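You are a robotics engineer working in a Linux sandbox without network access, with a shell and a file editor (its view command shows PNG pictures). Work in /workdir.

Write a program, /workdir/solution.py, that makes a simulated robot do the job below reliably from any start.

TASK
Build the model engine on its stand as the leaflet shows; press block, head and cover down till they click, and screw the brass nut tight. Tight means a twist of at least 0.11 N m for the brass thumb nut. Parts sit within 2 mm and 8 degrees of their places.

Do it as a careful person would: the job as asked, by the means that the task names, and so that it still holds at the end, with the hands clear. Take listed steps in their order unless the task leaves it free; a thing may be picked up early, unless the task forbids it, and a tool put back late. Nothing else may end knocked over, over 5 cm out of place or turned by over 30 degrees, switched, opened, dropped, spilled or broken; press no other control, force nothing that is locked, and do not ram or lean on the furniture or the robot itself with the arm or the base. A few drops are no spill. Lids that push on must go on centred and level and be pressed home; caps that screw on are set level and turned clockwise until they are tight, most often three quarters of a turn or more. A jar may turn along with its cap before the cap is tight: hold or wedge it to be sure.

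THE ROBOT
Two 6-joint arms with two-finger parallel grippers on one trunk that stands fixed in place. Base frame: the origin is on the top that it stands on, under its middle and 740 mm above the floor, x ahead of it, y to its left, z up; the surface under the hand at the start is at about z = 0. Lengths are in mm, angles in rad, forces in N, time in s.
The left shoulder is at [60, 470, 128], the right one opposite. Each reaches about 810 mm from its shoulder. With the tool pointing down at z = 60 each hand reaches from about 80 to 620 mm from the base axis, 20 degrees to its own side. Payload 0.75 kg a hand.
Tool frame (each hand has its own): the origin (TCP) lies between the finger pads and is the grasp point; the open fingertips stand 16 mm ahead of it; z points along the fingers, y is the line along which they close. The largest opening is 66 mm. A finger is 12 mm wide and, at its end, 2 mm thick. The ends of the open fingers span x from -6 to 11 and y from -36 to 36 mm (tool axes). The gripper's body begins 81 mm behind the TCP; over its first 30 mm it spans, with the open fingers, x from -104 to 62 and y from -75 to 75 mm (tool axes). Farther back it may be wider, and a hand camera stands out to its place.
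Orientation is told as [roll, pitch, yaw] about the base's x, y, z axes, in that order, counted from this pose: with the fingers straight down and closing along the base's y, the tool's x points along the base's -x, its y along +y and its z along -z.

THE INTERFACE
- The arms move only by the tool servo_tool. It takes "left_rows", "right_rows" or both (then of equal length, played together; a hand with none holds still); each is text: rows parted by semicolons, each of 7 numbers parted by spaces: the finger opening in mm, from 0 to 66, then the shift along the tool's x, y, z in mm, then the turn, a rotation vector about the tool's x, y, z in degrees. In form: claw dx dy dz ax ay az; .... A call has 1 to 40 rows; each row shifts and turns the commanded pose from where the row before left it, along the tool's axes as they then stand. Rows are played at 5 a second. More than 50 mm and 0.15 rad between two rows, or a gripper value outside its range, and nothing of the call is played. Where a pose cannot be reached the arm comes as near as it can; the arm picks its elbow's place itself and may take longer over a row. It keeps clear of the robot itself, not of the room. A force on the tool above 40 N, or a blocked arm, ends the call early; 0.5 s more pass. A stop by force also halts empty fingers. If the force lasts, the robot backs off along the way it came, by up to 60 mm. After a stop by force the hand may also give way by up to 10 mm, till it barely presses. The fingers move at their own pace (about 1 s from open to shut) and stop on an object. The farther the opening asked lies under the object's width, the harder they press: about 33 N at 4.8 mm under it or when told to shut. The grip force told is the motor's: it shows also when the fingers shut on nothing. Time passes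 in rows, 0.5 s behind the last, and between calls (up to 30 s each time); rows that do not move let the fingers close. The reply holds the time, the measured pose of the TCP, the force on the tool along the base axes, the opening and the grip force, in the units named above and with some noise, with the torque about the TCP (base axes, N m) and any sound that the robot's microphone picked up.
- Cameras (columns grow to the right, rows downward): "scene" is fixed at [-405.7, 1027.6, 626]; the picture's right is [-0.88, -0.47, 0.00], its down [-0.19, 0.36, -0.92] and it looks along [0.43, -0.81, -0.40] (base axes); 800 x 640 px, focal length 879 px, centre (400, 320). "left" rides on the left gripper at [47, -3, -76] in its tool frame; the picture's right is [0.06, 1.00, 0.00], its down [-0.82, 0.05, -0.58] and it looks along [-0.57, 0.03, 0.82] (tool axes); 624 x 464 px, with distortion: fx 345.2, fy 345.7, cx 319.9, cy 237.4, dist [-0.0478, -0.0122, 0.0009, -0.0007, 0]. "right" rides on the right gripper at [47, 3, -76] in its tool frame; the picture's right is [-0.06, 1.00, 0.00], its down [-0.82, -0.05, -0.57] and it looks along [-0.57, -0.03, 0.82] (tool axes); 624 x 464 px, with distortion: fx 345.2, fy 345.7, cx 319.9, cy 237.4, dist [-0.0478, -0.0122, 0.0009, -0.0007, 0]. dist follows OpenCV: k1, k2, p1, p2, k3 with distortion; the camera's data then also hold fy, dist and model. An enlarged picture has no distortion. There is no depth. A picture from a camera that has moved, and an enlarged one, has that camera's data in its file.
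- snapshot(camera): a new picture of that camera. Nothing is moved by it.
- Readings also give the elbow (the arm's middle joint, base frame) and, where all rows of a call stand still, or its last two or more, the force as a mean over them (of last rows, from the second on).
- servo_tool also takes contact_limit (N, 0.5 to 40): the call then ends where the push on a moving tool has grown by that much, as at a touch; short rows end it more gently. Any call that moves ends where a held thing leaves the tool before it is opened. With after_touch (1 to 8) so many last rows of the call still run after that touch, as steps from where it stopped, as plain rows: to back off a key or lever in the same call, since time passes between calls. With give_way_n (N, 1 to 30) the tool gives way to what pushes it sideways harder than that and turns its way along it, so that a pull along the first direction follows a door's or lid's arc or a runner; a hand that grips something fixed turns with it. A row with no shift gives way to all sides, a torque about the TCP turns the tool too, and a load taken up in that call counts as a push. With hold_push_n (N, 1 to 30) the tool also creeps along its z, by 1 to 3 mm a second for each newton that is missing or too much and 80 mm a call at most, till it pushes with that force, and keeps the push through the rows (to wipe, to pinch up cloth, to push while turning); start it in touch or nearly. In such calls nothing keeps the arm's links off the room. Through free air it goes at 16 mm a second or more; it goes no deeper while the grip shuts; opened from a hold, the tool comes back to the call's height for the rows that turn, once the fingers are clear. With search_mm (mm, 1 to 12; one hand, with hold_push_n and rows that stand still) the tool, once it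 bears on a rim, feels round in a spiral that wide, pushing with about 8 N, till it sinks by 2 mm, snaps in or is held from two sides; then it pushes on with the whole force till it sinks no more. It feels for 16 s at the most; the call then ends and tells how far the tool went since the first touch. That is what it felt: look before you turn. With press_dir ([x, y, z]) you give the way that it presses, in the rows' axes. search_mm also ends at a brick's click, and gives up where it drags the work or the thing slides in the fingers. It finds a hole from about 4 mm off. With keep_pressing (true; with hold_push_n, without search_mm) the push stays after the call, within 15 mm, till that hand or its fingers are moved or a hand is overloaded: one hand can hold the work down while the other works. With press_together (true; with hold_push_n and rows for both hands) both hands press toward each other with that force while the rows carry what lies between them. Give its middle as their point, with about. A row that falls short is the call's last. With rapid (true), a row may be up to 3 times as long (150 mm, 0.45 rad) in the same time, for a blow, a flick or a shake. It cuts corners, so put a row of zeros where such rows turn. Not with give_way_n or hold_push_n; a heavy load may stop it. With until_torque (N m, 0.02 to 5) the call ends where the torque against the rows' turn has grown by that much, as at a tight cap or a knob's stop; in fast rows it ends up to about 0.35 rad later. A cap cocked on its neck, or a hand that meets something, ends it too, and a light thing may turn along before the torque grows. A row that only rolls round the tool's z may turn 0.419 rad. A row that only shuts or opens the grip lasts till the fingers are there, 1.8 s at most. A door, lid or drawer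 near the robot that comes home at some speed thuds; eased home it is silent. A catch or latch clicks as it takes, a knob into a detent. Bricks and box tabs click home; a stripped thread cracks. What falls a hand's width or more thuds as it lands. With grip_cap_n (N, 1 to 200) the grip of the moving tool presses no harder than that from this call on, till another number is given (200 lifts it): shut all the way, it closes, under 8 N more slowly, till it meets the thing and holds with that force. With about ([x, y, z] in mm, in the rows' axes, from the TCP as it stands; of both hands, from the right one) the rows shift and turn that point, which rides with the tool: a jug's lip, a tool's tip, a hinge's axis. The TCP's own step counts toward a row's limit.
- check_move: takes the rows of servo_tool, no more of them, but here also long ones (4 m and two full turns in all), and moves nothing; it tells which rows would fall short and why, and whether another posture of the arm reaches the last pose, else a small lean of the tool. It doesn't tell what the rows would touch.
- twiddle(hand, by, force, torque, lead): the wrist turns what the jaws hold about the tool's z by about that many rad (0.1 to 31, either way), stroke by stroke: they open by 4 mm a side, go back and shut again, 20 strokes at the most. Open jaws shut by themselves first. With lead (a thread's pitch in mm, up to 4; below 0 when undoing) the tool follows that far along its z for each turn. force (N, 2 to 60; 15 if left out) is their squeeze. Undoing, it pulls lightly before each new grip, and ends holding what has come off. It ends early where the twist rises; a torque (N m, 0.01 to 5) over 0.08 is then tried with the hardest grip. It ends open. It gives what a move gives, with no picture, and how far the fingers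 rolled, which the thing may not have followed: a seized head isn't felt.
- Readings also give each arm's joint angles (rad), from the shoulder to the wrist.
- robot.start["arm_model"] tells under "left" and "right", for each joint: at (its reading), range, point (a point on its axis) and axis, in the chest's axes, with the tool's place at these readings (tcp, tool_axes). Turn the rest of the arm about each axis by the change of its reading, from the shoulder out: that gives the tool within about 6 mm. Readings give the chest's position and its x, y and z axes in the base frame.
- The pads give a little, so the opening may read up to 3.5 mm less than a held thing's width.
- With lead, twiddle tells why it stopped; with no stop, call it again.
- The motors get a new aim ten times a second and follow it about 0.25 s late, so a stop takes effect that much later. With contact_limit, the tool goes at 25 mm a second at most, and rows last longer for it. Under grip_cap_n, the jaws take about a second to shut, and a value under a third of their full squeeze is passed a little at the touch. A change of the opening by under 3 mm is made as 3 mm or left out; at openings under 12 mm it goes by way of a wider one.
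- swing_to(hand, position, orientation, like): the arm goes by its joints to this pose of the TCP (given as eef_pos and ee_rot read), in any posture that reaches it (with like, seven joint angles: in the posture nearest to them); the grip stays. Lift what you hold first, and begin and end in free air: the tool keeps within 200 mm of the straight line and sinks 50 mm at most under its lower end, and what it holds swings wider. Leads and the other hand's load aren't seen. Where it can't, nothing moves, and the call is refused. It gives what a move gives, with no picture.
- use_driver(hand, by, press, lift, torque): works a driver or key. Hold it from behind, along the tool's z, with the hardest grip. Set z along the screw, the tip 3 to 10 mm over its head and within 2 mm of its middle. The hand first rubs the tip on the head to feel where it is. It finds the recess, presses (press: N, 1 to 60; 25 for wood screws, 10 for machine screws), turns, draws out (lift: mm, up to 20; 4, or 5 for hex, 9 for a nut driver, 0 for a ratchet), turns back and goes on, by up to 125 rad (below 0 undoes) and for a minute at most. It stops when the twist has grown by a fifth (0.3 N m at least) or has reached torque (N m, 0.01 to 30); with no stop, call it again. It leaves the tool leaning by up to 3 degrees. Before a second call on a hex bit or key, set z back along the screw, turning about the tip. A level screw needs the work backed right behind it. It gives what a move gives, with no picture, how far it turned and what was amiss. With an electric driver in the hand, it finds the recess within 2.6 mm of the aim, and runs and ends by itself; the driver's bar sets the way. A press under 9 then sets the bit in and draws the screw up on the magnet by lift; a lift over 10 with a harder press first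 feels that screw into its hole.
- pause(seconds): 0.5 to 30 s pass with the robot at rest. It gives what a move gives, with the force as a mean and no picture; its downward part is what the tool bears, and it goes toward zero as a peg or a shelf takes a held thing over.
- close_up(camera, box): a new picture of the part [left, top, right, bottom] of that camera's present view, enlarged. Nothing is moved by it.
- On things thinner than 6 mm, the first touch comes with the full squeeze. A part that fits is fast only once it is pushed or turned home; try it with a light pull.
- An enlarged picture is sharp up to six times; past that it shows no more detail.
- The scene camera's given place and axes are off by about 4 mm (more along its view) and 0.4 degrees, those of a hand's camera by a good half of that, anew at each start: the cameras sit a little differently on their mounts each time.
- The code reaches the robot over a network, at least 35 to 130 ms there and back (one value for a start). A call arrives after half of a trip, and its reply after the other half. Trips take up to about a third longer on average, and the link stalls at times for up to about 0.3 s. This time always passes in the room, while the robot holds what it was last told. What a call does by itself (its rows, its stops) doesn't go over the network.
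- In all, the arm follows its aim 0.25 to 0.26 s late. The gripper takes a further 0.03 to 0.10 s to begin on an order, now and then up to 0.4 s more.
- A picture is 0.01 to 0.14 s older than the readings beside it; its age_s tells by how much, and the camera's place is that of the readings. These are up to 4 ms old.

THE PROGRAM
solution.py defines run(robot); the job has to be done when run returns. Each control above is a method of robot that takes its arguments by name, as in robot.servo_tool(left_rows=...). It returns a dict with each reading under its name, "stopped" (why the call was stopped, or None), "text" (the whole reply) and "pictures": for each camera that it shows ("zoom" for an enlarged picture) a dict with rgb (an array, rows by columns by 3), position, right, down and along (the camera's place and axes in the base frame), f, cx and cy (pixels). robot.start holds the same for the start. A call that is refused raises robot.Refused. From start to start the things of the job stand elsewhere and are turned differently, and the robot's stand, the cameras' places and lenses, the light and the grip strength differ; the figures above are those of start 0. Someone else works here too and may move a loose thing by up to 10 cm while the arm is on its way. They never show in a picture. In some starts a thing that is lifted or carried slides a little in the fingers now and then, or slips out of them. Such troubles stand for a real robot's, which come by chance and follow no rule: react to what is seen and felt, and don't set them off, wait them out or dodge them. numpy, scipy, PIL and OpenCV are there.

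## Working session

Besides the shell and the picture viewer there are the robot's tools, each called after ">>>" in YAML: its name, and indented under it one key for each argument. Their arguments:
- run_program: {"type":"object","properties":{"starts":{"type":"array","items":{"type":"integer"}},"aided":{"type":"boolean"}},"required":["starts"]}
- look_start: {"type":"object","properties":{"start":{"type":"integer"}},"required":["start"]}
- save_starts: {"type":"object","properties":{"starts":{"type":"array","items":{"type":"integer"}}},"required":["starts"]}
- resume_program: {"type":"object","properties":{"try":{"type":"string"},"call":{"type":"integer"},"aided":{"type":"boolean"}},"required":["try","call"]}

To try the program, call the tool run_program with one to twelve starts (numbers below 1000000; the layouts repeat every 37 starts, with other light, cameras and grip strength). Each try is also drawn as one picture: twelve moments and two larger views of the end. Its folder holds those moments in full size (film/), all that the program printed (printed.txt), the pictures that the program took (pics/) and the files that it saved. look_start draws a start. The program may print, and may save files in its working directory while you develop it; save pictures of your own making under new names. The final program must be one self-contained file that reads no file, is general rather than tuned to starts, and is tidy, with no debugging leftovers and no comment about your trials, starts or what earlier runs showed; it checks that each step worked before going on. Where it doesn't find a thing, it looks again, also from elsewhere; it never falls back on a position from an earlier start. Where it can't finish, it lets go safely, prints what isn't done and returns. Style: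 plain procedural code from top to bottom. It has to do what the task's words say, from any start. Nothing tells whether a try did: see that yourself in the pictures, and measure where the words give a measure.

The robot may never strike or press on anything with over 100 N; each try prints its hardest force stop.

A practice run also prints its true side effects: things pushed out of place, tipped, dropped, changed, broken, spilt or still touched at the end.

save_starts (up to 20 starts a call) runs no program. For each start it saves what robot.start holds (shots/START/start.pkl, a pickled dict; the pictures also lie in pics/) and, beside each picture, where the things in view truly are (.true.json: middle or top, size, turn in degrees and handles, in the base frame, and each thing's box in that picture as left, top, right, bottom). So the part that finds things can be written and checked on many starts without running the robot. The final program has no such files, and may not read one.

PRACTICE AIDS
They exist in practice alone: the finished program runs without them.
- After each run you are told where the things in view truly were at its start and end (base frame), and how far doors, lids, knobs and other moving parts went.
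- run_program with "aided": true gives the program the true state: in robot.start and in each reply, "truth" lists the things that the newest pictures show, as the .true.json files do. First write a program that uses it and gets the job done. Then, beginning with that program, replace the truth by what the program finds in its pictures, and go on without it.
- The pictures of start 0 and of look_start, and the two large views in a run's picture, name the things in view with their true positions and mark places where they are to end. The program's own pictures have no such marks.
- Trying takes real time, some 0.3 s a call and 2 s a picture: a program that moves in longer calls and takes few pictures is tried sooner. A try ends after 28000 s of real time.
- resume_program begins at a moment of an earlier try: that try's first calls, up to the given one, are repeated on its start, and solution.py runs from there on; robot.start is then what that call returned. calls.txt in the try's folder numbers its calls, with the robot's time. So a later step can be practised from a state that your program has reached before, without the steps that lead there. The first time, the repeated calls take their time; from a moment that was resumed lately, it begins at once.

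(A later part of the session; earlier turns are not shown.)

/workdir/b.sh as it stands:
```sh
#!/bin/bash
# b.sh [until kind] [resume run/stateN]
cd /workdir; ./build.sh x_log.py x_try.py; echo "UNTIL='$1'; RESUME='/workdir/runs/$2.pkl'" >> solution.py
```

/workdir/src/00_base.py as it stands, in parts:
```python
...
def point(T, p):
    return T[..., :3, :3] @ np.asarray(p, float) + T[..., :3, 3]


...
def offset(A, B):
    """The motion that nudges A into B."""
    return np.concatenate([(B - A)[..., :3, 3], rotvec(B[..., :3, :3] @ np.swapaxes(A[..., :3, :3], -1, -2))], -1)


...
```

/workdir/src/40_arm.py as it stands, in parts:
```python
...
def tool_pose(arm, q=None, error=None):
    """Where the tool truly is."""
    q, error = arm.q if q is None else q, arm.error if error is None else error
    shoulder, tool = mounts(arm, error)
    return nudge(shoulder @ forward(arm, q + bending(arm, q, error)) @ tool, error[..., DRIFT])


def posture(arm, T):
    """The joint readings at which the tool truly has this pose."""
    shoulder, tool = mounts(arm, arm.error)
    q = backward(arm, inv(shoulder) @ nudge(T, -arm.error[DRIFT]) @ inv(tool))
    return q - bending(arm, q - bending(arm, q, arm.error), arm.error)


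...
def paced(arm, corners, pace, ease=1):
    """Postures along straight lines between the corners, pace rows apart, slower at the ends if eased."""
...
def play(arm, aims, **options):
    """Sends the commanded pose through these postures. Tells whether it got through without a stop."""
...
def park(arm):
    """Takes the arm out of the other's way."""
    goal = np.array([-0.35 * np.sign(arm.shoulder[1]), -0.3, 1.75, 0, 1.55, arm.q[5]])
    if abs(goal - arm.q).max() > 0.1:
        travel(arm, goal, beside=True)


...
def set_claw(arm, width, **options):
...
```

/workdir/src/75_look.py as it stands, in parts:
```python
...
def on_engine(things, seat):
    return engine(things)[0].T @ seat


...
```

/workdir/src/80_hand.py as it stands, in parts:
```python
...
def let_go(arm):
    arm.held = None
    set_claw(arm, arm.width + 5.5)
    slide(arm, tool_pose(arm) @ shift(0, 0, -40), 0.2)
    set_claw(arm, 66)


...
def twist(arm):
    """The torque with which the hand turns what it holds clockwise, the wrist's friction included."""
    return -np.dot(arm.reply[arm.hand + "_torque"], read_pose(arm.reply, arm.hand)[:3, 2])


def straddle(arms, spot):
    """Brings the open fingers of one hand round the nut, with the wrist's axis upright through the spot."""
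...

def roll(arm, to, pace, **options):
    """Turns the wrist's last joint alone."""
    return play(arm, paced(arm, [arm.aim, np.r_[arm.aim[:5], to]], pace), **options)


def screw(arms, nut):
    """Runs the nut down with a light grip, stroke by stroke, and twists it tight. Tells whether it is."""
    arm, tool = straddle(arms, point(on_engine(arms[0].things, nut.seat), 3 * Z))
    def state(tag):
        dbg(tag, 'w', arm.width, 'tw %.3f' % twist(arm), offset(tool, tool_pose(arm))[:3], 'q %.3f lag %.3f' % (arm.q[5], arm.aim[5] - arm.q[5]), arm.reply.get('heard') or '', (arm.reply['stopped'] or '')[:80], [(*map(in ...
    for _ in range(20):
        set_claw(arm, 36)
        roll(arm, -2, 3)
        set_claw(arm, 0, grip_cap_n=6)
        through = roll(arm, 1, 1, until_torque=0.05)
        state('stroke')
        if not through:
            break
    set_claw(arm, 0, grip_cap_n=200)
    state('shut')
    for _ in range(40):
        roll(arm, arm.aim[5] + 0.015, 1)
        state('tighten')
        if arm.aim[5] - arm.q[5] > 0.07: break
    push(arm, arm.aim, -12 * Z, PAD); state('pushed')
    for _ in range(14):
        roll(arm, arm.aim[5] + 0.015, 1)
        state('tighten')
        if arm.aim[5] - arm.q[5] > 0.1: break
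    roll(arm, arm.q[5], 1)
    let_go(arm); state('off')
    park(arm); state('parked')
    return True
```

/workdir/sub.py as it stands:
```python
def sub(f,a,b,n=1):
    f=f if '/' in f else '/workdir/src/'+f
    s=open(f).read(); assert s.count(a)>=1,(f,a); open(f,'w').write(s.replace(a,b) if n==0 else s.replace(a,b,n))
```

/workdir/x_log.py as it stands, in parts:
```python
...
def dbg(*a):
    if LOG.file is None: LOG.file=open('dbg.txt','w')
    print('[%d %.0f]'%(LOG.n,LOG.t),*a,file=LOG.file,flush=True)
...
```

```bash
cd /workdir && cat src/20_parts.py x_log.py x_try.py lg.sh mk.sh mock.py
```

```text
# ---------------------------------------------------------------------------------------------------------------------
# The kit. The world's frame is the mat's: origin in the middle of its top, x to the robot's right, y away from it.
# Round parts have their axis along their own z.
# ---------------------------------------------------------------------------------------------------------------------

MAT = np.array([318.0, 148.0])
TABLE = -10.0
BORES = (-42, -14, 14, 42)
SIDES = (-1, 1)
CORNERS = list(itertools.product(SIDES, SIDES))
RACKS = dict(piston=[(x, -108, 27) for x in (-285, -237, -189, -141)], boot=[(x, -118, 13) for x in (135, 177, 219, 261)])
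SUMP = shift(0, -72, 58)


def dowels(z):
    return sum((lathe([(2.5, z), (2.5, z + 5), (0.7, z + 9)], STEEL, at=shift(s * 61, -19, 0)) for s in SIDES), [])


def mat_shape():
    pitch = MAT / (16, 7.5)
    grid = [line((x, -118, 0), (x, 138, 0), LIGHT_LINE, 9.9) for x in np.arange(-15, 16) * pitch[0]]
    grid += [line((-298 if y > -118 else -100, y, 0), (298, y, 0), LIGHT_LINE, 9.9) for y in np.arange(-6.5, 7) * pitch[1]]
    racks = [box((-303, -122, 0), (-123, -94, 27), WOOD), box((119.5, -131, 0), (277, -105, 13), WOOD)]
    racks += [ring(radius, shift(*p)) for kind, radius in (("piston", 6.4), ("boot", 4.5)) for p in RACKS[kind]]
    cradles = [(x, -35, 5.5, 13, 19, 29) for x in (-279, -157)]
    cradles += [(x, y, 3.5, 10, 11, 19) for x in (150, 260) for y in (-62, -12)]
    for x, y, gap, wide, bed, top in cradles:
        racks += [slab((x - 4, y - gap, 0), (x + 4, y + gap, bed), WOOD)]
        racks += [slab((x - 4, y + s * gap, 0), (x + 4, y + s * wide, top), WOOD) for s in SIDES]
    return shape(frame((*-MAT, 0), (*MAT, 0), 5), *grid, *racks)


def plinth_shape():
    return shape(slab((-95, -48, -58), (95, 78, -41.3)), frame((-95, -48, -41.3), (95, 78, -41.3)))


def sump_shape():
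    ends = [box((s * 56, t * 6.7, -18), (s * 66, t * 27, 0)) for s, t in CORNERS]
    walls = [box((-56, s * 21, -18), (56, s * 27, 0)) for s in SIDES]
    return shape(slab((-66, -28, -41), (66, 28, -18)), rod(3.5, -41, 74, at=shift(0, 58, 0)), *ends, *walls, dowels(0))


def crank_shape():
    webs = [rod(13.6, x + s * 7.5 - 2.25, x + s * 7.5 + 2.25, DARK) for x in BORES for s in SIDES]
    return shape(rod(22.7, -76, -68, DARK), lathe([(12.9, 67.3), (10.9, 72), (12.9, 76)], DARK, rims=(0, 2)),
                 rod(5, -68, -52, STEEL, rims=()), rod(5, 52, 67.3, STEEL, rims=()), *webs)


def cam_shape():
    lobes = [rod(4.85, -2, 2, DARK, at=turn(Z * np.pi * quarter / 2) @ shift(1.2, 0, z + s * 3.5))
             for z, quarter in zip(BORES, (0, 3, 1, 2)) for s in SIDES]
    collars = [rod(6.05, s * 49.5 - 1.5, s * 49.5 + 1.5, STEEL) for s in SIDES]
    return shape(rod(3.55, -58.8, 68, STEEL), rod(10.9, 68, 76, BRASS), *lobes, *collars)


def block_shape():
    bores = [ring(12.4, shift(x, 0, 66)) for x in BORES]
    plugs = [rod(5.7, 27, 27.8, BRASS, at=shift(x, 0, 42) @ turn(X * np.pi / 2), rims=(1,)) for x in BORES]
    _, *outside = box((-66, -27, 0), (66, 27, 66), BLUE)
    inside = [slab((-66, a, 0), (66, b, top))[0] for a, b, top in ((-27, -12.4, 66), (-27, 27, 64.5), (12.4, 27, 66))]
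    return shape(outside, inside, frame((-56, -21, 0), (56, 21, 0)), *bores, *plugs, dowels(66))


def head_shape():
    tappets = [rod(3.1, 24, 26, BRASS, at=shift(x + s * 5, t * 14, 0), rims=(1,)) for x in BORES for s, t in CORNERS]
    forks = [slab((s * 52, t * 14 + u * 3.4, 24), (s * 58, t * 14 + u * 9, 39), STEEL) for s, t in CORNERS for u in SIDES]
    stud = shift(0, 58, 0)
    return shape(box((-66, -27, 0), (66, 27, 24), STEEL), slab((-21, 27, 6), (21, 44, 20), STEEL),
                 slab((-13, 45, 8), (13, 71, 28), BRASS), rod(14, 28, 30, STEEL, GREY, stud, rims=(1,)),
                 rod(2.4, 30, 57, STEEL, at=stud, rims=()), *tappets, *forks)


def cover_shape():
    holes = [ring(4.3, shift(x, 0, 28)) for x in BORES]
    stripes = [line((-60, s * y + t * 0.6, 28.6), (60, s * y + t * 0.6, 28.6), step=12)
               for s, t in CORNERS for y in (13, 17, 21)]
    notches = [frame((66, s * 9.5, 0), (66, s * 18.5, 18), 2) for s in SIDES]
    return shape(box((-66, -27, 0), (66, 27, 28), RED), *holes, *stripes, *notches)


def piston_shape():
    return shape(lathe([(10, 1), (11.6, 3), (11.6, 22.2), (10.9, 23)], STEEL, rims=(0, 3)),
                 lathe([(2, -23), (5.4, -20), (5.4, -17.5), (3.3, -14.5), (3.3, 1)], STEEL, rims=(0, 1)),
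                 *[ring(11.6, shift(0, 0, z), DARK_LINE) for z in (15, 17.5, 20)])


def boot_shape():
    return shape(lathe([(7, -2.4), (7, 10.9), (5.5, 13)], YELLOW),
                 lathe([(2.2, -12.8), (4, -10.3), (4, -2.4)], GREY, rims=(0, 2)))


def cleaner_shape():
    return shape(rod(25, -7, -5, STEEL, GREY), rod(24, -5, 5, ORANGE, rims=()), rod(25, 5, 7, STEEL, GREY),
                 *[ring(3, shift(0, 0, s * 7)) for s in SIDES])


def nut_shape():
    return shape(lathe([(12.4, -2.5), (13, -1.8), (13, 5.7), (12.4, 6.5)], BRASS, rims=(1, 3)),
                 rod(6, -6.5, -2.5, BRASS, rims=(0,)), *[ring(2.8, shift(0, 0, s * 6.5)) for s in SIDES])


def room_shape():
    """The table, the board under the mat, and the space behind the leaflet that the arms stay out of."""
    return shape(slab((-900, -600, -60), (900, 600, TABLE)), slab((*-MAT - 2, TABLE), (*MAT + 2, 0)),
                 slab((-900, 380, TABLE), (900, 600, 900)), slab((-900, 170, 520), (900, 600, 900)))


def robot_shape():
    """The arms' feet and the camera mast, in the robot's base frame."""
    feet = [lathe([(112, 0), (112, 22), (66, 22), (66, 85), (50, 85), (50, 160)], DARK, at=shift(60, s * 470, 0), rims=())
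            for s in SIDES]
    heels = [slab((-140, s * 415, 0), (0, s * 525, 60)) for s in SIDES]
    return shape(*feet, *heels, lathe([(52, 0), (52, 70), (38, 70), (38, 120)], rims=()),
                 rod(25, 0, 700, at=shift(0, 0, 100) @ turn(-0.3 * Y), rims=()))


def leaflet_shape():
    """The sheet, leaning back on its wedge."""
    corners = [(-210, 0, 4.5), (210, 0, 4.5), (210, 140, 266), (-210, 140, 266)]
    wedge = [slab((-210, 0.53 * z, z), (210, 193, z + 12)) for z in range(0, 264, 12)]
    return shape(*wedge, *[line(corners[k - 1], corners[k], step=8) for k in range(4)])


def finger_corners(width, back):
    """The corners of one finger's cross-section, so far back from its tip."""
    return np.array([(2.5 + s * (4.4 + 0.3 * back), width / 2 + y, 15.3 - back)
                     for s in SIDES for y in (0.085 * back - 0.4, min(2.2 + 0.4 * back, 27))])


def finger_shape():
    return shape(*[slab(finger_corners(0, back)[0], finger_corners(0, back)[3] + 5 * Z) for back in range(5, 90, 5)])


def palm_shape():
    return shape(slab((-28, -75, -104), (35, 75, -73)), slab((-108, -28, -130), (62, 28, -77)), rod(42, -240, -100))


SHAPES = dict(room=room_shape(), robot=robot_shape(), leaflet=leaflet_shape(), mat=mat_shape(), plinth=plinth_shape(),
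              sump=sump_shape(), crank=crank_shape(), block=block_shape(), piston=piston_shape(), head=head_shape(), cam=cam_shape(),
              cover=cover_shape(), boot=boot_shape(), cleaner=cleaner_shape(), nut=nut_shape(), finger=finger_shape(),
              palm=palm_shape(), forearm=shape(rod(45, 0, 300)))


import pickle, time
np.set_printoptions(precision=2,suppress=True,linewidth=200,legacy='1.25')
MR=np.repeat([1,1000],3); LOG=Record(n=0,t=0,file=None,robot=None)
def dbg(*a):
    if LOG.file is None: LOG.file=open('dbg.txt','w')
    print('[%d %.0f]'%(LOG.n,LOG.t),*a,file=LOG.file,flush=True)
class Logged:
    def __init__(s,robot): s.r=robot; s.start=robot.start; s.Refused=robot.Refused; s.f=open('log.pkl','wb'); s.truth=[]; s.note('start',{},robot.start); LOG.robot=s
    def note(s,name,k,r):
        r=dict(r); LOG.t=r.get('t',LOG.t); s.truth=r.get('truth',s.truth)
        if r.get('pictures'): r['pictures']={c:{**p,'rgb':cv2.imencode('.png',p['rgb'],[cv2.IMWRITE_PNG_COMPRESSION,1])[1]} for c,p in r['pictures'].items()}
        pickle.dump((name,k,r),s.f); s.f.flush()
    def __getattr__(s,name):
        def f(**k):
            r=getattr(s.r,name)(**k); LOG.n+=1; s.note(name,k,r); return r
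        return f
def show(tag,views,thing):
    for k,v in enumerate(views):
        im=np.clip(v.rgb,0,255).astype(np.uint8)[:,:,::-1].copy()
        m=marks_in(v,[thing])
        for a in project(v,m[:,:3]): cv2.circle(im,tuple((a*16).astype(int).tolist()),20,(255,0,255),-1,cv2.LINE_AA,4)
        cv2.putText(im,'%d %s %s'%(LOG.n,tag,thing.kind),(3,24),0,.9,(0,255,255),2)
        cv2.imwrite('s%04d_%d_%s_%s.jpg'%(LOG.n,k,tag,thing.kind),im)
import zlib
def pack_view(v): return Record(**{**vars(v),'rgb':cv2.imencode('.jpg',np.clip(v.rgb,0,255).astype(np.uint8),[cv2.IMWRITE_JPEG_QUALITY,97,cv2.IMWRITE_JPEG_SAMPLING_FACTOR,cv2.IMWRITE_JPEG_SAMPLING_FACTOR_444])[1]})
def dump_case(tag,**k):
    k['views']=[pack_view(v) for v in k['views']]; k['truth']=LOG.robot.truth
    open('c%04d_%s.pkl'%(LOG.n,tag),'wb').write(zlib.compress(pickle.dumps(k),1))
import os
_run,_fit_part,_get_bearings=run,fit_part,get_bearings
def save_state(arms):
    pickle.dump(([Record(**{k:v for k,v in vars(a).items() if k not in('robot','other','things')}) for a in arms],arms[0].things),open('state%d.pkl'%LOG.n,'wb'))
def fit_part(arms,kind,seat):
    if any(t.kind==kind and np.allclose(t.seat,seat) for t in engine(arms[0].things)): return True
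    for a in arms: a.eye.rgb=a.eye.rgb.astype(np.uint8)
    dbg('=== STEP',kind); save_state(arms)
    if kind==UNTIL: return False
    r=_fit_part(arms,kind,seat)
    if kind=='nut' or not r: save_state(arms)
    return r
_find,_refit,_take_stock,_track_engine=find,refit,take_stock,track_engine
def find(kind,views,things,seeds):
    if len(views)<4: dump_case('find_'+kind,kind=kind,views=views,things=things,seeds=seeds)
    return _find(kind,views,things,seeds)
def refit(thing,guesses,pivot,doubt,views,things):
    import inspect as I
    dump_case(I.stack()[1].function+'_'+thing.kind,thing=thing,guesses=guesses,pivot=pivot,doubt=doubt,views=views,things=things)
    return _refit(thing,guesses,pivot,doubt,views,things)
def take_stock(things,views,low,high):
    dump_case('stock',things=things,views=views,low=low,high=high); return _take_stock(things,views,low,high)
def track_engine(things,views):
    dump_case('engine',things=things,views=views); return _track_engine(things,views)
def get_bearings(robot):
    if not robot.start['t']: return _get_bearings(robot)
    A,things=pickle.load(open(RESUME,'rb')); LOG.n=int(RESUME.split('state')[1][:-4])
    for a,o in zip(A,A[::-1]): a.robot,a.other,a.things,a.berth=robot,o,things,getattr(a,"berth",0)
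    return A
def run(robot):
    robot.start.setdefault('t',1)
    try: _run(Logged(robot))
    except Exception:
        import traceback; dbg('CRASH',traceback.format_exc()); print('CRASH')
    dbg('END cpu %.0f'%time.process_time())
UNTIL=RESUME=None
#!/bin/bash
# lg.sh run from to : dbg lines by call number, good locates hidden, settle misses joined
python - "$@" <<'P'
import sys,re,glob
f=sorted(glob.glob(f'/workdir/runs/*{sys.argv[1]}/dbg.txt'))[-1]; a=int(sys.argv[2]) if len(sys.argv)>2 else 0; b=int(sys.argv[3]) if len(sys.argv)>3 else 1e9
out=''
for l in open(f):
    m=re.match(r'\[(\d+) ',l)
    if m and not a<=int(m[1])<=b: continue
    if re.search(r'locate \w+ True',l) and len(sys.argv)<5: continue
    if '  miss' in l: out=out.rstrip('\n')+' ~'+l.split()[-1]+'\n'; continue
    out+=re.sub(r' +',' ',l)[:230].rstrip()+'\n'
print(out)
P
cd /workdir; export OMP_NUM_THREADS=1 OPENBLAS_NUM_THREADS=1; python mock.py $1 > v/a.txt 2>&1 & python mock.py $2 > v/b.txt 2>&1; wait; tail -n 12 v/a.txt v/b.txt | cut -c1-250
# kinematic smoke test: ideal vision, no contacts
exec(open('dev.py').read())
def show(*a): pass
A0=open('runs/017_start0/state32.pkl','rb').read() if os.path.exists('runs/017_start0/state32.pkl') else open(sorted(glob.glob('runs/017_start0/state*.pkl'))[0],'rb').read()
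class Mock:
    class Refused(Exception): pass
    def __init__(s,A): s.A=A; s.C={a.hand:shift(*a.shoulder)@forward(a,a.q) for a in A}; s.w={a.hand:66. for a in A}; s.min=0; s.t=0
    def servo_tool(s,**k):
        r=dict(stopped=None,heard='snap')
        for h in s.C:
            for row in k.get(h+'_rows','').split(';') if h+'_rows' in k else []:
                x=np.array(row.split(),float); assert norm(x[1:4])<50 and norm(np.radians(x[4:]))<.15,row
                s.C[h]=s.C[h]@pose(rot(np.radians(x[4:])),x[1:4]); s.w[h]=max(x[0],s.min if x[0]==0 else 0); s.t+=.2
            T=s.C[h]; r.update({h+'_eef_pos':T[:3,3],h+'_ee_rot':Rotation.from_matrix(T[:3,:3]@DOWN).as_euler('xyz'),h+'_width':s.w[h],h+'_ft_force':[0,0,0],h+'_torque':[0,0,0],h+'_grip_force':0})
        s.t+=.6; return r
FRICTION=FRICTION*0
_grasp=grasp
def grasp(arm,thing,hold,width): arm.robot.min=width-1; _grasp(arm,thing,hold,width)
def picture(arm,*a): return Record(T=tool_pose(arm)@arm.eye.T)
def locate(*a): return True
def without(v,t): return v
def note_strays(*a): pass
def track_engine(*a): pass
def sightings(*a): return []
def search(*a): raise Setback('search')
def likeness(*a): return [[.5]]
def screw(*a): return True
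def find(kind,views,things,seeds): return Record(T=seeds[0],match=.6,share=.7,support=99)
def refit(thing,guesses,*a): return Record(T=guesses[0],share=.7,support=99)
QUIET[0]=True
if __name__=='__main__':
  for i in map(int,sys.argv[1:]):
    A,_=pickle.loads(A0); old=things_of(i); DBG.clear(); t0=time.process_time()
    things=old
    for a,o in zip(A,A[::-1]):
        a.things,a.other=things,o; a.error*=0; a.bias*=0; a.error[:3]=things[1].T[:3,3]-ROUGH_BASE[:3,3]; a.aim=a.q=np.array([-0.35*np.sign(a.shoulder[1]),-.3,1.75,0,1.55,0])
    R=Mock(A)
    for a in A: a.robot=R
    bad=next((k for k,s in STEPS if not fit_part(A,k,s)),None)
    print(i,'failed',bad,'%.0fs cpu %.0f'%(R.t,time.process_time()-t0),[('%.0f'%d[1],d[2],'%.2f'%d[3]) for d in DBG if d[0]=='HOOK'][:2],{str(d[1]) for d in DBG if d[0]=='SETBACK'},'worst put %.0f'%max(d[1] for d in DBG if d[0]=='put'),flush=True)
```

```bash
cd /workdir && python - <<'E'
import re
s=open('src/80_hand.py').read()
i=s.index('def roll(arm')
s=s[:i]+'''def roll(arm, to, pace, **options):
    """Turns the wrist's last joint alone."""
    return play(arm, paced(arm, [arm.aim, np.r_[arm.aim[:5], to]], pace), **options)


def screw(arms, nut):
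    """Runs the nut down with a light grip, stroke by stroke, and twists it tight. Tells whether it is."""
    arm, tool = straddle(arms, point(on_engine(arms[0].things, nut.seat), 3.5 * Z))
    def state(tag):
        dbg(tag, 'w', arm.width, 'tw %.3f' % twist(arm), offset(tool, tool_pose(arm))[:3], 'q %.3f' % arm.q[5], ((arm.aim - arm.q) * 1000).astype(int), arm.reply.get('heard') or '', (arm.reply['stopped'] or '')[:60], [(*map(int, t['centre']), int(t['yaw'])) for t in LOG.robot.truth if 'nut' in t['name'] or 'stand' in t['name']])
    goal = posture(arm, tool)
    rest = goal + (0, -0.008, 0, 0, 0, 0)
    def steady(to, pace, **options):
        rest[:] += 0.4 * (goal - arm.q)
        return play(arm, paced(arm, [arm.aim, np.r_[rest[:5], arm.aim[5]], np.r_[rest[:5], to]], pace), **options)
    state('start')
    for _ in range(26):
        set_claw(arm, 36)
        steady(-1.2, 2); state('back')
        set_claw(arm, 0, grip_cap_n=8)
        through = steady(1.2, 1, until_torque=0.06)
        state('stroke')
        if not through:
            break
    set_claw(arm, 36)
    steady(-1.2, 2); state('back')
    steady(-0.5, 2); state('back')
    set_claw(arm, 0, grip_cap_n=200)
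    state('shut')
    for _ in range(40):
        roll(arm, arm.aim[5] + 0.015, 1)
        state('tighten')
        if arm.aim[5] - arm.q[5] > 0.045: break
    roll(arm, arm.q[5], 1)
    let_go(arm); state('off')
    park(arm); state('parked')
    return True


'''
open('src/80_hand.py','w').write(s)
E
./b.sh '' 020_start10/state927
```

```text
(no output)
```

>>> resume_program:
  try: "020_start10"
  call: 927
  aided: true

```text
start 10: the program ran to its end; ended at 1709 s after 318 calls; force stops 0; side effects: none; picture: runs/025_start10/film.png
truly, at the start (base frame, mm): crankshaft middle [285.0, 223.0, 34.0], turned -90.0 degrees; piston middle [212.0, 327.0, 23.0], turned -114.0 degrees; piston middle [212.0, 242.0, 36.0], turned -90.0 degrees; piston middle [162.0, 119.0, 23.0], turned -4.0 degrees; piston middle [455.0, 246.0, 22.0], turned -141.0 degrees; camshaft middle [258.0, -208.0, 25.0], turned -90.0 degrees; camshaft middle [308.0, -208.0, 25.0], turned -90.0 degrees; spark plug boot middle [353.0, -188.0, 23.0], turned -142.0 degrees; spark plug boot middle [474.0, -298.0, 13.0], turned 30.0 degrees; spark plug boot middle [225.0, -202.0, 23.0], turned -122.0 degrees; spark plug boot middle [212.0, -312.0, 23.0], turned 96.0 degrees; air cleaner middle [382.0, -275.0, 17.0], turned 169.0 degrees; cylinder block middle [390.0, 223.0, 48.0], turned -90.0 degrees; cylinder head middle [411.0, 45.0, 39.0], turned -90.0 degrees; cam cover middle [420.0, -135.0, 24.0], turned -90.0 degrees; brass thumb nut middle [355.0, -68.0, 17.0], turned 9.0 degrees
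truly, at the end (base frame, mm): crankshaft middle [248.0, 5.0, 68.0], turned -90.0 degrees; camshaft middle [234.0, -2.0, 167.0], turned -90.0 degrees; spark plug boot middle [248.0, 47.0, 189.0], turned 169.0 degrees; spark plug boot middle [248.0, -36.0, 189.0], turned 87.0 degrees; spark plug boot middle [248.0, -8.0, 189.0], turned -169.0 degrees; spark plug boot middle [248.0, 20.0, 189.0], turned -26.0 degrees; air cleaner middle [306.0, 5.0, 171.0], turned -89.0 degrees; cylinder block middle [248.0, 6.0, 106.0], turned -90.0 degrees; cylinder head middle [271.0, 5.0, 163.0], turned -90.0 degrees; cam cover middle [248.0, 6.0, 172.0], turned -90.0 degrees; brass thumb nut middle [306.0, 5.0, 189.0], turned -19.0 degrees; engine stand middle [263.0, 6.0, 76.0], turned -90.0 degrees; engine project board middle [320.0, 5.0, 20.0], turned -90.0 degrees; engine leaflet middle [588.0, -12.0, 133.0], turned -90.0 degrees
Not done: nut
```

```bash
cd /workdir && ./lg.sh 025_start10 | head -120
```

```text
[927 1312] === STEP nut
[933 1319] examine nut [ 0.78 0.47 61.27 1. ] [72.98 35.98 6.79] [0.25 0.9 0.16]
[933 1319] PLAN nut 4.2 right 26 [-0.18 -0.11 -0.98] True
[936 1326] refit nut 1 0.85 42 [-0.28 -0.72 -0.06 3.62 -0.82 0.34] ~1.30 ~0.70 ~0.39
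[940 1333] take [-0.11 0.18 -0.94 -2.49 -1.95 -1.91]
[942 1335] width 24.5 32.5
[943 1337] put 0.909816984215203
[949 1344] refit nut 2 0.61 46 [ 0.01 -0.04 -0.24 -2.66 -21. -0.34]
[954 1347] refit nut 2 0.57 43 [-0.08 -0.14 0.01 -9.85 15.48 0.12] ~2.54 ~1.68 ~0.96 ~0.34
[958 1353] down 6.0 [ 0.24 -0.19 5.91 -2.79 -1.09 -2.03] 4.2
[959 1354] down -2.0 [-0.28 0.35 -0.39 0.32 -0.17 -3.51] 6.8
[970 1372] engine 0.74 960 [-0.68 0.2 -4.98]
[970 1372] refit nut 2 0.58 74 [ 0.26 -0.43 -0.17 0.77 1.45 2772.86]
[970 1372] inspect [-0.07 -0.06 4.45] tilt 0.002
[970 1372] SCREW left -1.0877371609052355 [ 0. 0. -1.] [-1.09 0.66 0.68 -0.02 1.76 -0.01] ~1.63 ~1.37 ~1.07 ~1.74 ~0.43
[979 1387] start w 36.0 tw 0.012 [ 0.16 -0.35 -0.72] q -0.013 [ 6 -25 14 -11 -8 6] [(306, 5, 189, -19), (263, 6, 76, -90)]
[980 1388] SETBACK row 1 steps farther than a row can; nothing moved
[990 1399] engine 0.65 948 [-0.69 0.18 -6.75]
[990 1399] refit nut 2 0.44 56 [-0.8 0.75 0.9 -8.95 3.78 -1.49]
[990 1399] inspect [-0.96 0.71 5.35] tilt 0.011
[990 1399] SCREW left -1.0982814288213527 [ 0. 0. -1.] [-1.1 0.65 0.69 -0.02 1.76 -0.01] ~0.87 ~1.58 ~0.89 ~0.62 ~0.42
[998 1411] start w 36.0 tw -0.030 [-0.11 -0.03 -1.07] q -0.011 [ 0 -24 -2 -4 5 -4] [(306, 5, 189, -19), (263, 6, 76, -90)]
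[999 1412] SETBACK row 1 steps farther than a row can; nothing moved
[1009 1424] engine 0.64 884 [-0.69 0.18 -6.59]
[1009 1424] refit nut 2 0.58 74 [ 1.12 -0.5 -0.09 14.54 -12.14 0. ]
[1009 1424] inspect [0.17 0.22 5.26] tilt 0.009
[1009 1424] SCREW left -1.0984616660578075 [ 0. 0. -1.] [-1.1 0.65 0.69 -0.02 1.76 -0.01] ~1.37 ~0.79 ~0.66 ~1.25 ~2.13 ~1.00 ~1.17 ~1.29 ~0.38
[1021 1440] start w 36.0 tw 0.024 [-0.05 0.12 1. ] q -0.011 [ 2 -17 -4 -6 -1 1] [(306, 5, 189, -19), (263, 6, 76, -90)]
[1022 1441] SETBACK row 1 steps farther than a row can; nothing moved
[1032 1452] engine 0.64 918 [-0.69 0.18 -6.87]
[1032 1452] refit nut 2 0.62 79 [-0.44 0.16 -0.49 -1.14 2.18 -0.15]
[1032 1452] inspect [-0.29 0.38 4.76] tilt 0.006
[1032 1452] SCREW left -1.0968869192300594 [ 0. 0. -1.] [-1.1 0.66 0.69 -0.02 1.76 -0.01] ~0.97 ~2.09 ~0.86 ~1.55 ~1.07 ~1.53 ~1.28 ~1.28 ~2.31 ~0.90 ~0.51
[1046 1470] start w 36.0 tw 0.008 [-0.29 -0.45 -0.22] q -0.013 [ 5 -16 -9 -7 4 6] [(306, 5, 189, -19), (263, 6, 76, -90)]
[1047 1472] SETBACK row 1 steps farther than a row can; nothing moved
[1057 1483] engine 0.63 949 [-0.69 0.17 -7.21]
[1057 1483] refit nut 2 0.45 57 [ 0.36 0.02 -0.04 13.79 15.58 -0.15]
[1057 1483] inspect [0.05 0.41 4.73] tilt 0.020
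[1057 1483] SCREW left -1.104558687657601 [ 0. 0. -1.] [-1.1 0.65 0.69 -0.02 1.75 -0.01] ~0.39 ~1.36 ~1.02 ~0.44
[1064 1495] start w 36.0 tw 0.025 [-0.2 0.37 0.33] q -0.012 [ 4 -25 6 -8 0 5] [(306, 5, 189, -19), (263, 6, 76, -90)]
[1065 1496] SETBACK row 1 steps farther than a row can; nothing moved
[1075 1507] engine 0.63 933 [-0.68 0.17 -6.85]
[1075 1507] refit nut 2 0.57 72 [ 0.15 -0.2 -0.22 -9.56 -23.57 -0.14]
[1075 1507] inspect [0.22 0.21 4.51] tilt 0.015
[1075 1507] SCREW left -1.1004263452339773 [ 0. 0. -1.] [-1.1 0.65 0.69 -0.02 1.76 -0.01] ~0.61 ~1.38 ~0.88 ~0.80 ~1.12 ~1.00 ~0.88 ~0.27
[1086 1522] start w 36.0 tw 0.032 [0.22 0.05 0.05] q -0.010 [ 0 -19 7 -8 -2 3] [(306, 5, 189, -19), (263, 6, 76, -90)]
[1087 1523] SETBACK row 1 steps farther than a row can; nothing moved
[1097 1536] engine 0.65 879 [-0.68 0.18 -6.42]
[1097 1536] refit nut 2 0.39 50 [-0.37 -0.29 0.06 -7.04 -9.55 0.36]
[1097 1536] inspect [-0.13 -0.08 4.57] tilt 0.023
[1097 1536] SCREW left -1.0973532732961804 [ 0. 0. -1.] [-1.1 0.66 0.69 -0.02 1.76 -0.01] ~0.61 ~1.48 ~0.86 ~1.23 ~0.74 ~0.47
[1106 1549] start w 36.0 tw 0.033 [ 0.37 -0.19 -0.38] q -0.015 [ 2 -25 4 -3 -4 5] [(306, 5, 189, -19), (263, 6, 76, -90)]
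[1107 1550] SETBACK row 1 steps farther than a row can; nothing moved
[1117 1561] engine 0.64 930 [-0.68 0.18 -6.58]
[1117 1561] refit nut 2 0.43 54 [ 0.86 0.5 -0.22 1.59 0.6 -0.12]
[1117 1561] inspect [0.72 0.41 4.36] tilt 0.022
[1117 1561] SCREW left -1.09628653255789 [ 0. 0. -1.] [-1.1 0.66 0.69 -0.02 1.76 -0.01] ~0.25 ~1.69 ~0.71 ~0.64 ~1.67 ~1.10 ~1.66 ~1.51 ~1.87 ~0.90 ~0.54
[1131 1579] start w 36.0 tw 0.056 [-0.14 0.2 -1.36] q -0.007 [ 0 -21 11 -5 -1 0] [(306, 5, 189, -19), (263, 6, 76, -90)]
[1132 1580] SETBACK row 1 steps farther than a row can; nothing moved
[1142 1592] engine 0.64 901 [-0.68 0.18 -6.83]
[1142 1592] refit nut 2 0.40 52 [-0.63 0.2 -0.39 -0.25 12.85 -0.03]
[1142 1592] inspect [0.07 0.62 3.97] tilt 0.009
[1142 1592] SCREW left -1.0947865669146934 [ 0. 0. -1.] [-1.1 0.66 0.68 -0.02 1.76 -0.01] ~0.47 ~1.60 ~1.09 ~0.92 ~1.53 ~0.85 ~0.74 ~0.36
[1153 1608] start w 36.0 tw 0.007 [ 0.02 -0.35 -0.35] q -0.012 [ 3 -17 1 -6 -1 1] [(306, 5, 189, -19), (263, 6, 76, -90)]
[1154 1608] SETBACK row 1 steps farther than a row can; nothing moved
[1164 1619] engine 0.66 711 [-0.66 0.19 -6.25]
[1164 1619] refit nut 2 0.46 58 [ 0.17 -0.38 1.74 1.29 -1.96 0.45]
[1164 1619] inspect [0.26 0.22 5.72] tilt 0.012
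[1164 1619] SCREW left -1.098200521762417 [ 0. 0. -1.] [-1.1 0.65 0.69 -0.02 1.76 -0.01] ~1.27 ~0.49 ~0.94 ~0.37
[1171 1630] start w 36.0 tw 0.001 [-0.18 0.29 0.3 ] q -0.014 [ 0 -24 10 -10 -4 0] [(306, 5, 189, -19), (263, 6, 76, -90)]
[1172 1632] SETBACK row 1 steps farther than a row can; nothing moved
[1182 1643] engine 0.62 936 [-0.67 0.18 -6.89]
[1182 1643] refit nut 2 0.44 56 [ 0.14 0.21 -1.44 1.16 -6.05 -0.49]
[1182 1643] inspect [0.36 0.44 4.28] tilt 0.018
[1182 1643] SCREW left -1.0941846342548125 [ 0. 0. -1.] [-1.1 0.66 0.68 -0.02 1.76 -0.01] ~0.77 ~1.03 ~0.70 ~1.26 ~0.81 ~0.65 ~0.58
[1192 1657] start w 36.0 tw -0.037 [ 0.03 -0.08 1.58] q -0.003 [ 3 -22 11 0 -6 0] [(306, 5, 189, -19), (263, 6, 76, -90)]
[1193 1658] SETBACK row 1 steps farther than a row can; nothing moved
[1203 1669] engine 0.68 792 [-0.67 0.18 -6.74]
[1203 1669] refit nut 2 0.44 57 [-0.57 -0.4 1.72 1.81 11.6 -0.02]
[1203 1669] inspect [-0.2 0.04 6. ] tilt 0.008
[1203 1669] SCREW left -1.099249841221143 [ 0. 0. -1.] [-1.1 0.65 0.69 -0.02 1.76 -0.01] ~1.29 ~1.12 ~0.42
[1209 1679] start w 36.0 tw -0.046 [-0.17 0.09 -1.02] q -0.015 [ 4 -22 -6 -8 6 1] [(306, 5, 189, -19), (263, 6, 76, -90)]
[1210 1680] SETBACK row 1 steps farther than a row can; nothing moved
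[1220 1692] engine 0.62 931 [-0.67 0.18 -6.08]
[1220 1692] refit nut 2 0.46 58 [ 0.71 -0.53 0.67 -7.3 -6.9 0.37]
[1220 1692] inspect [ 0.54 -0.49 6.67] tilt 0.013
[1220 1692] SCREW left -1.0975299253041981 [ 0. 0. -1.] [-1.1 0.65 0.69 -0.02 1.76 -0.01] ~1.00 ~0.89 ~0.78 ~1.05 ~1.07 ~1.71 ~1.39 ~0.70
[1231 1708] start w 36.0 tw -0.011 [-0.64 -0.21 0.24] q -0.014 [ 3 -28 7 -6 -3 7] [(306, 5, 189, -19), (263, 6, 76, -90)]
[1232 1708] SETBACK row 1 steps farther than a row can; nothing moved
[1232 1708] END cpu 32
```

```bash
cd /workdir && python - <<'E'
from sub import sub
sub('src/80_hand.py',"return play(arm, paced(arm, [arm.aim, np.r_[rest[:5], arm.aim[5]], np.r_[rest[:5], to]], pace), **options)","return play(arm, [arm.aim, *paced(arm, [np.r_[rest[:5], arm.aim[5]], np.r_[rest[:5], to]], pace)], **options)")
sub('src/80_hand.py',"rest = goal + (0, -0.008, 0, 0, 0, 0)","rest = goal + (0, -0.01, 0, 0, 0, 0)")
E
./b.sh '' 020_start10/state927
```

```text
(no output)
```

>>> resume_program:
  try: "020_start10"
  call: 927
  aided: true

```text
start 10: the program ran to its end; ended at 1634 s after 164 calls; force stops 0; side effects: motor plug on the floor; picture: runs/026_start10/film.png
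truly, at the start (base frame, mm): crankshaft middle [285.0, 223.0, 34.0], turned -90.0 degrees; piston middle [212.0, 327.0, 23.0], turned -114.0 degrees; piston middle [212.0, 242.0, 36.0], turned -90.0 degrees; piston middle [162.0, 119.0, 23.0], turned -4.0 degrees; piston middle [455.0, 246.0, 22.0], turned -141.0 degrees; camshaft middle [258.0, -208.0, 25.0], turned -90.0 degrees; camshaft middle [308.0, -208.0, 25.0], turned -90.0 degrees; spark plug boot middle [353.0, -188.0, 23.0], turned -142.0 degrees; spark plug boot middle [474.0, -298.0, 13.0], turned 30.0 degrees; spark plug boot middle [225.0, -202.0, 23.0], turned -122.0 degrees; spark plug boot middle [212.0, -312.0, 23.0], turned 96.0 degrees; air cleaner middle [382.0, -275.0, 17.0], turned 169.0 degrees; cylinder block middle [390.0, 223.0, 48.0], turned -90.0 degrees; cylinder head middle [411.0, 45.0, 39.0], turned -90.0 degrees; cam cover middle [420.0, -135.0, 24.0], turned -90.0 degrees; brass thumb nut middle [355.0, -68.0, 17.0], turned 9.0 degrees
truly, at the end (base frame, mm): crankshaft middle [249.0, 6.0, 68.0], turned -90.0 degrees; camshaft middle [235.0, -3.0, 167.0], turned -90.0 degrees; spark plug boot middle [247.0, 26.0, 193.0], turned 90.0 degrees; spark plug boot middle [261.0, -313.0, 17.0], turned -62.0 degrees; spark plug boot middle [232.0, 14.0, 193.0], turned -132.0 degrees; air cleaner middle [307.0, 5.0, 171.0], turned -93.0 degrees; cylinder block middle [249.0, 5.0, 106.0], turned -90.0 degrees; cylinder head middle [272.0, 5.0, 163.0], turned -90.0 degrees; cam cover middle [249.0, 5.0, 172.0], turned -90.0 degrees; brass thumb nut middle [307.0, 5.0, 185.0], turned -33.0 degrees; engine project board middle [320.0, 5.0, 20.0], turned -90.0 degrees
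```

```bash
cd /workdir && ./lg.sh 026_start10 965 | head -90
```

```text
[973 1377] engine 0.53 686 [-0.54 0.09 3.22]
[973 1377] refit nut 2 0.69 88 [ -0.09 -0.18 -0.69 -3.69 5.68 -1936.43]
[973 1377] inspect [-0.07 0.07 4.44] tilt 0.007
[973 1377] SCREW left -1.1105490316065307 [ 0. 0. -1.] [-1.1 0.65 0.7 -0.02 1.75 -0.01] ~1.44 ~1.15 ~0.67 ~1.44 ~0.99 ~0.98 ~0.75 ~0.40
[985 1395] start w 36.0 tw 0.031 [-0.09 0.28 0.77] q -0.012 [ 1 -27 8 -9 -5 6] [(305, 6, 189, -12), (262, 6, 76, -90)]
[987 1398] back w 36.0 tw 0.024 [0.18 0.09 0.6 ] q -1.199 [ 0 -13 10 -5 -7 0] [(305, 6, 189, -12), (262, 6, 76, -90)]
[990 1407] stroke w 24.7 tw 0.064 [ 0.66 -0.2 0.59] q 1.194 [ 3 -13 11 -5 -8 5] [(305, 6, 189, -145), (262, 6, 76, -90)]
[992 1411] back w 35.8 tw 0.002 [-0.03 -0.58 2.46] q -1.196 [ 3 -8 11 -7 -9 -4] [(305, 6, 189, -145), (262, 6, 76, -90)]
[995 1420] stroke w 25.4 tw 0.011 [ 0.56 -0.21 1.03] q 1.193 [ 2 -8 9 -2 -5 6] [(305, 5, 189, 78), (262, 6, 76, -90)]
[998 1424] back w 36.5 tw -0.004 [ 0.78 -0.19 3.31] q -1.193 [ 2 -8 14 -5 -5 -7] [(305, 6, 189, 78), (262, 6, 76, -90)]
[1001 1432] stroke w 24.7 tw 0.023 [0.26 0.11 1.74] q 1.195 [ 3 -5 8 -5 -3 4] [(305, 5, 189, -54), (262, 5, 76, -90)]
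[1003 1436] back w 35.8 tw -0.001 [-0.52 -0.01 0.77] q -1.192 [ 2 -4 4 -7 -3 -7] [(305, 5, 189, -54), (262, 5, 76, -90)]
[1006 1444] stroke w 25.7 tw 0.045 [-0.44 0.96 1.37] q 1.199 [ 1 -9 18 -6 -13 0] [(306, 6, 188, 168), (263, 6, 76, -90)]
[1009 1449] back w 35.5 tw -0.043 [0.89 0.49 1.61] q -1.192 [ 1 -8 17 -6 -7 -7] [(306, 6, 188, 168), (263, 6, 76, -90)]
[1012 1456] stroke w 24.7 tw 0.008 [0.48 0.57 0.33] q 1.202 [ 0 -10 17 -3 -9 -1] [(306, 6, 188, 35), (263, 6, 76, -90)]
[1014 1460] back w 35.8 tw -0.017 [-0.12 -0.23 0.06] q -1.188 [ 0 -9 9 -5 -6 -11] [(306, 6, 188, 35), (263, 6, 76, -90)]
[1017 1470] stroke w 25.7 tw 0.035 [-0.22 0.95 -1.21] q 1.201 [ 0 -12 8 -6 -5 0] [(306, 6, 188, -101), (263, 6, 76, -90)]
[1020 1475] back w 35.5 tw 0.016 [ 1.1 -0.23 -0.93] q -1.189 [ 1 -14 11 -6 -4 -10] [(306, 6, 188, -101), (263, 6, 76, -90)]
[1023 1485] stroke w 24.7 tw 0.019 [-0.12 1.33 -1.38] q 1.200 [ 0 -19 17 -8 -12 0] [(306, 6, 187, 124), (263, 5, 76, -90)]
[1025 1489] back w 35.8 tw -0.001 [ 0.38 -0.93 0.28] q -1.187 [ 2 -15 10 -6 -7 -13] [(306, 6, 187, 124), (263, 5, 76, -90)]
[1028 1497] stroke w 25.7 tw 0.050 [-0.74 1.17 1.93] q 1.196 [ 0 -11 8 -9 -5 3] [(306, 6, 187, -10), (263, 5, 76, -90)]
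[1031 1502] back w 35.5 tw -0.047 [ 0.37 -0.4 2.8 ] q -1.184 [ 1 -10 12 -7 -6 -15] [(306, 6, 187, -10), (263, 5, 76, -90)]
[1034 1510] stroke w 24.7 tw 0.076 [-0.43 0.65 -0.23] q 1.205 [ 0 -12 6 -7 -5 -4] [(306, 6, 187, -146), (263, 6, 76, -90)]
[1036 1514] back w 35.8 tw -0.007 [-0.14 -0.52 3.14] q -1.185 [ 0 -14 16 -6 -12 -15] [(306, 6, 187, -146), (263, 6, 76, -90)]
[1039 1523] stroke w 24.7 tw 0.040 [0.18 0.78 0.31] q 1.205 [ 0 -9 1 -6 1 -5] [(306, 6, 187, 95), (263, 5, 76, -90)]
[1041 1527] back w 35.8 tw -0.010 [ 0.27 -0.78 3. ] q -1.183 [ 1 -7 6 -6 -2 -17] [(306, 6, 187, 95), (263, 5, 76, -90)]
[1044 1537] stroke w 25.4 tw 0.043 [-0.23 1.16 0.55] q 1.205 [ 0 -12 10 -6 -6 -4] [(306, 6, 186, -35), (263, 6, 76, -90)]
[1047 1542] back w 35.5 tw -0.054 [-0.11 0.26 -0.24] q -1.181 [ 0 -10 6 -7 -4 -19] [(306, 6, 186, -35), (263, 6, 76, -90)]
[1050 1551] stroke w 24.7 tw 0.019 [-0.32 1.14 -0.34] q 1.203 [ -1 -12 9 -6 -7 -3] [(306, 6, 186, -172), (263, 6, 76, -90)]
[1052 1555] back w 35.8 tw 0.016 [ 0.28 -0.73 -0.53] q -1.177 [ 0 -11 7 -4 -7 -22] [(306, 6, 186, -172), (263, 6, 76, -90)]
[1055 1562] stroke w 25.2 tw 0.023 [-0.02 1.44 -0.53] q 1.206 [ -1 -15 13 -7 -10 -6] [(306, 6, 186, 56), (263, 5, 76, -90)]
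[1057 1566] back w 36.2 tw 0.063 [ 0.89 -0.83 -1.7 ] q -1.178 [ 1 -16 8 -6 -5 -21] [(306, 6, 186, 56), (263, 5, 76, -90)]
[1060 1576] stroke w 24.7 tw 0.056 [-1.12 1.94 -0.15] q 1.208 [ -2 -11 5 -8 -7 -7] [(306, 5, 186, -82), (264, 5, 76, -90)]
[1062 1581] back w 35.8 tw 0.037 [ 1.79 -0.51 -0.06] q -1.177 [ 1 -15 10 -7 -3 -23] [(307, 5, 185, -82), (264, 5, 76, -90)]
[1065 1591] stroke w 25.4 tw 0.041 [-0.61 2.14 -0.09] q 1.210 [ -3 -10 2 -5 -1 -10] [(307, 5, 185, 142), (264, 5, 76, -90)]
[1068 1596] back w 36.5 tw 0.004 [ 0.79 -0.13 -0.96] q -1.177 [ 0 -11 5 -6 -2 -23] [(307, 5, 185, 142), (264, 5, 76, -90)]
[1071 1605] stroke w 24.7 tw 0.092 [-0.61 1.94 -0.94] q 1.214 [ -2 -11 4 -8 -3 -13] [(307, 5, 185, 5), (264, 5, 76, -90)]
[1073 1609] back w 35.8 tw 0.009 [ 1.19 -0.6 0.04] q -1.180 [ 1 -11 6 -8 -2 -19] [(307, 5, 185, 5), (264, 5, 76, -90)]
[1076 1616] stroke w 24.7 tw -0.068 [-0.84 0.49 -0.65] q -0.237 [0 0 0 0 0 0] stopped in row 10 (left hand): the torque grew by the amount [(307, 5, 185, -31), (264, 5, 76, -90)]
[1078 1618] back w 35.8 tw -0.010 [ 1.61 -1.53 -1.77] q -1.208 [ 0 -9 -5 -1 5 7] [(307, 5, 185, -31), (264, 5, 76, -90)]
[1079 1620] back w 35.8 tw 0.026 [ 0.62 -1.38 1.11] q -0.521 [ 0 -6 -3 0 3 20] [(307, 5, 185, -31), (264, 5, 76, -90)]
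[1081 1622] shut w 24.7 tw 0.057 [0.13 0.3 1.02] q -0.517 [ -2 -10 3 -3 0 17] [(307, 5, 185, -31), (264, 5, 76, -90)]
[1082 1622] tighten w 24.7 tw 0.097 [0.13 0.4 0.99] q -0.517 [-2 -6 -2 -2 4 31] [(307, 5, 185, -31), (264, 5, 76, -90)]
[1083 1623] tighten w 24.7 tw 0.158 [0.02 0.31 1.01] q -0.506 [-1 -6 -3 -4 4 36] [(307, 5, 185, -31), (264, 5, 76, -90)]
[1084 1624] tighten w 24.7 tw 0.183 [0.02 0.31 1. ] q -0.496 [-1 -6 -3 -3 4 41] [(307, 5, 185, -32), (264, 5, 76, -90)]
[1085 1625] tighten w 24.7 tw 0.187 [0.12 0.32 1.1 ] q -0.477 [-2 -6 -2 -3 4 37] [(307, 5, 185, -33), (264, 5, 76, -90)]
[1086 1626] tighten w 24.7 tw 0.192 [0.21 0.42 1.02] q -0.470 [-1 -9 1 -4 2 45] [(307, 5, 185, -33), (264, 5, 76, -90)]
[1090 1630] off w 65.8 tw 0.001 [ 0.49 -0.14 29.55] q -0.488 [-2 -1 10 2 -1 10] [(307, 5, 185, -33), (264, 5, 76, -90)]
[1091 1634] parked w 65.8 tw -0.007 [-371.96 24.56 70.33] q -0.490 [-13 7 -9 22 -5 4] [(307, 5, 185, -33)]
[1091 1634] END cpu 12
```

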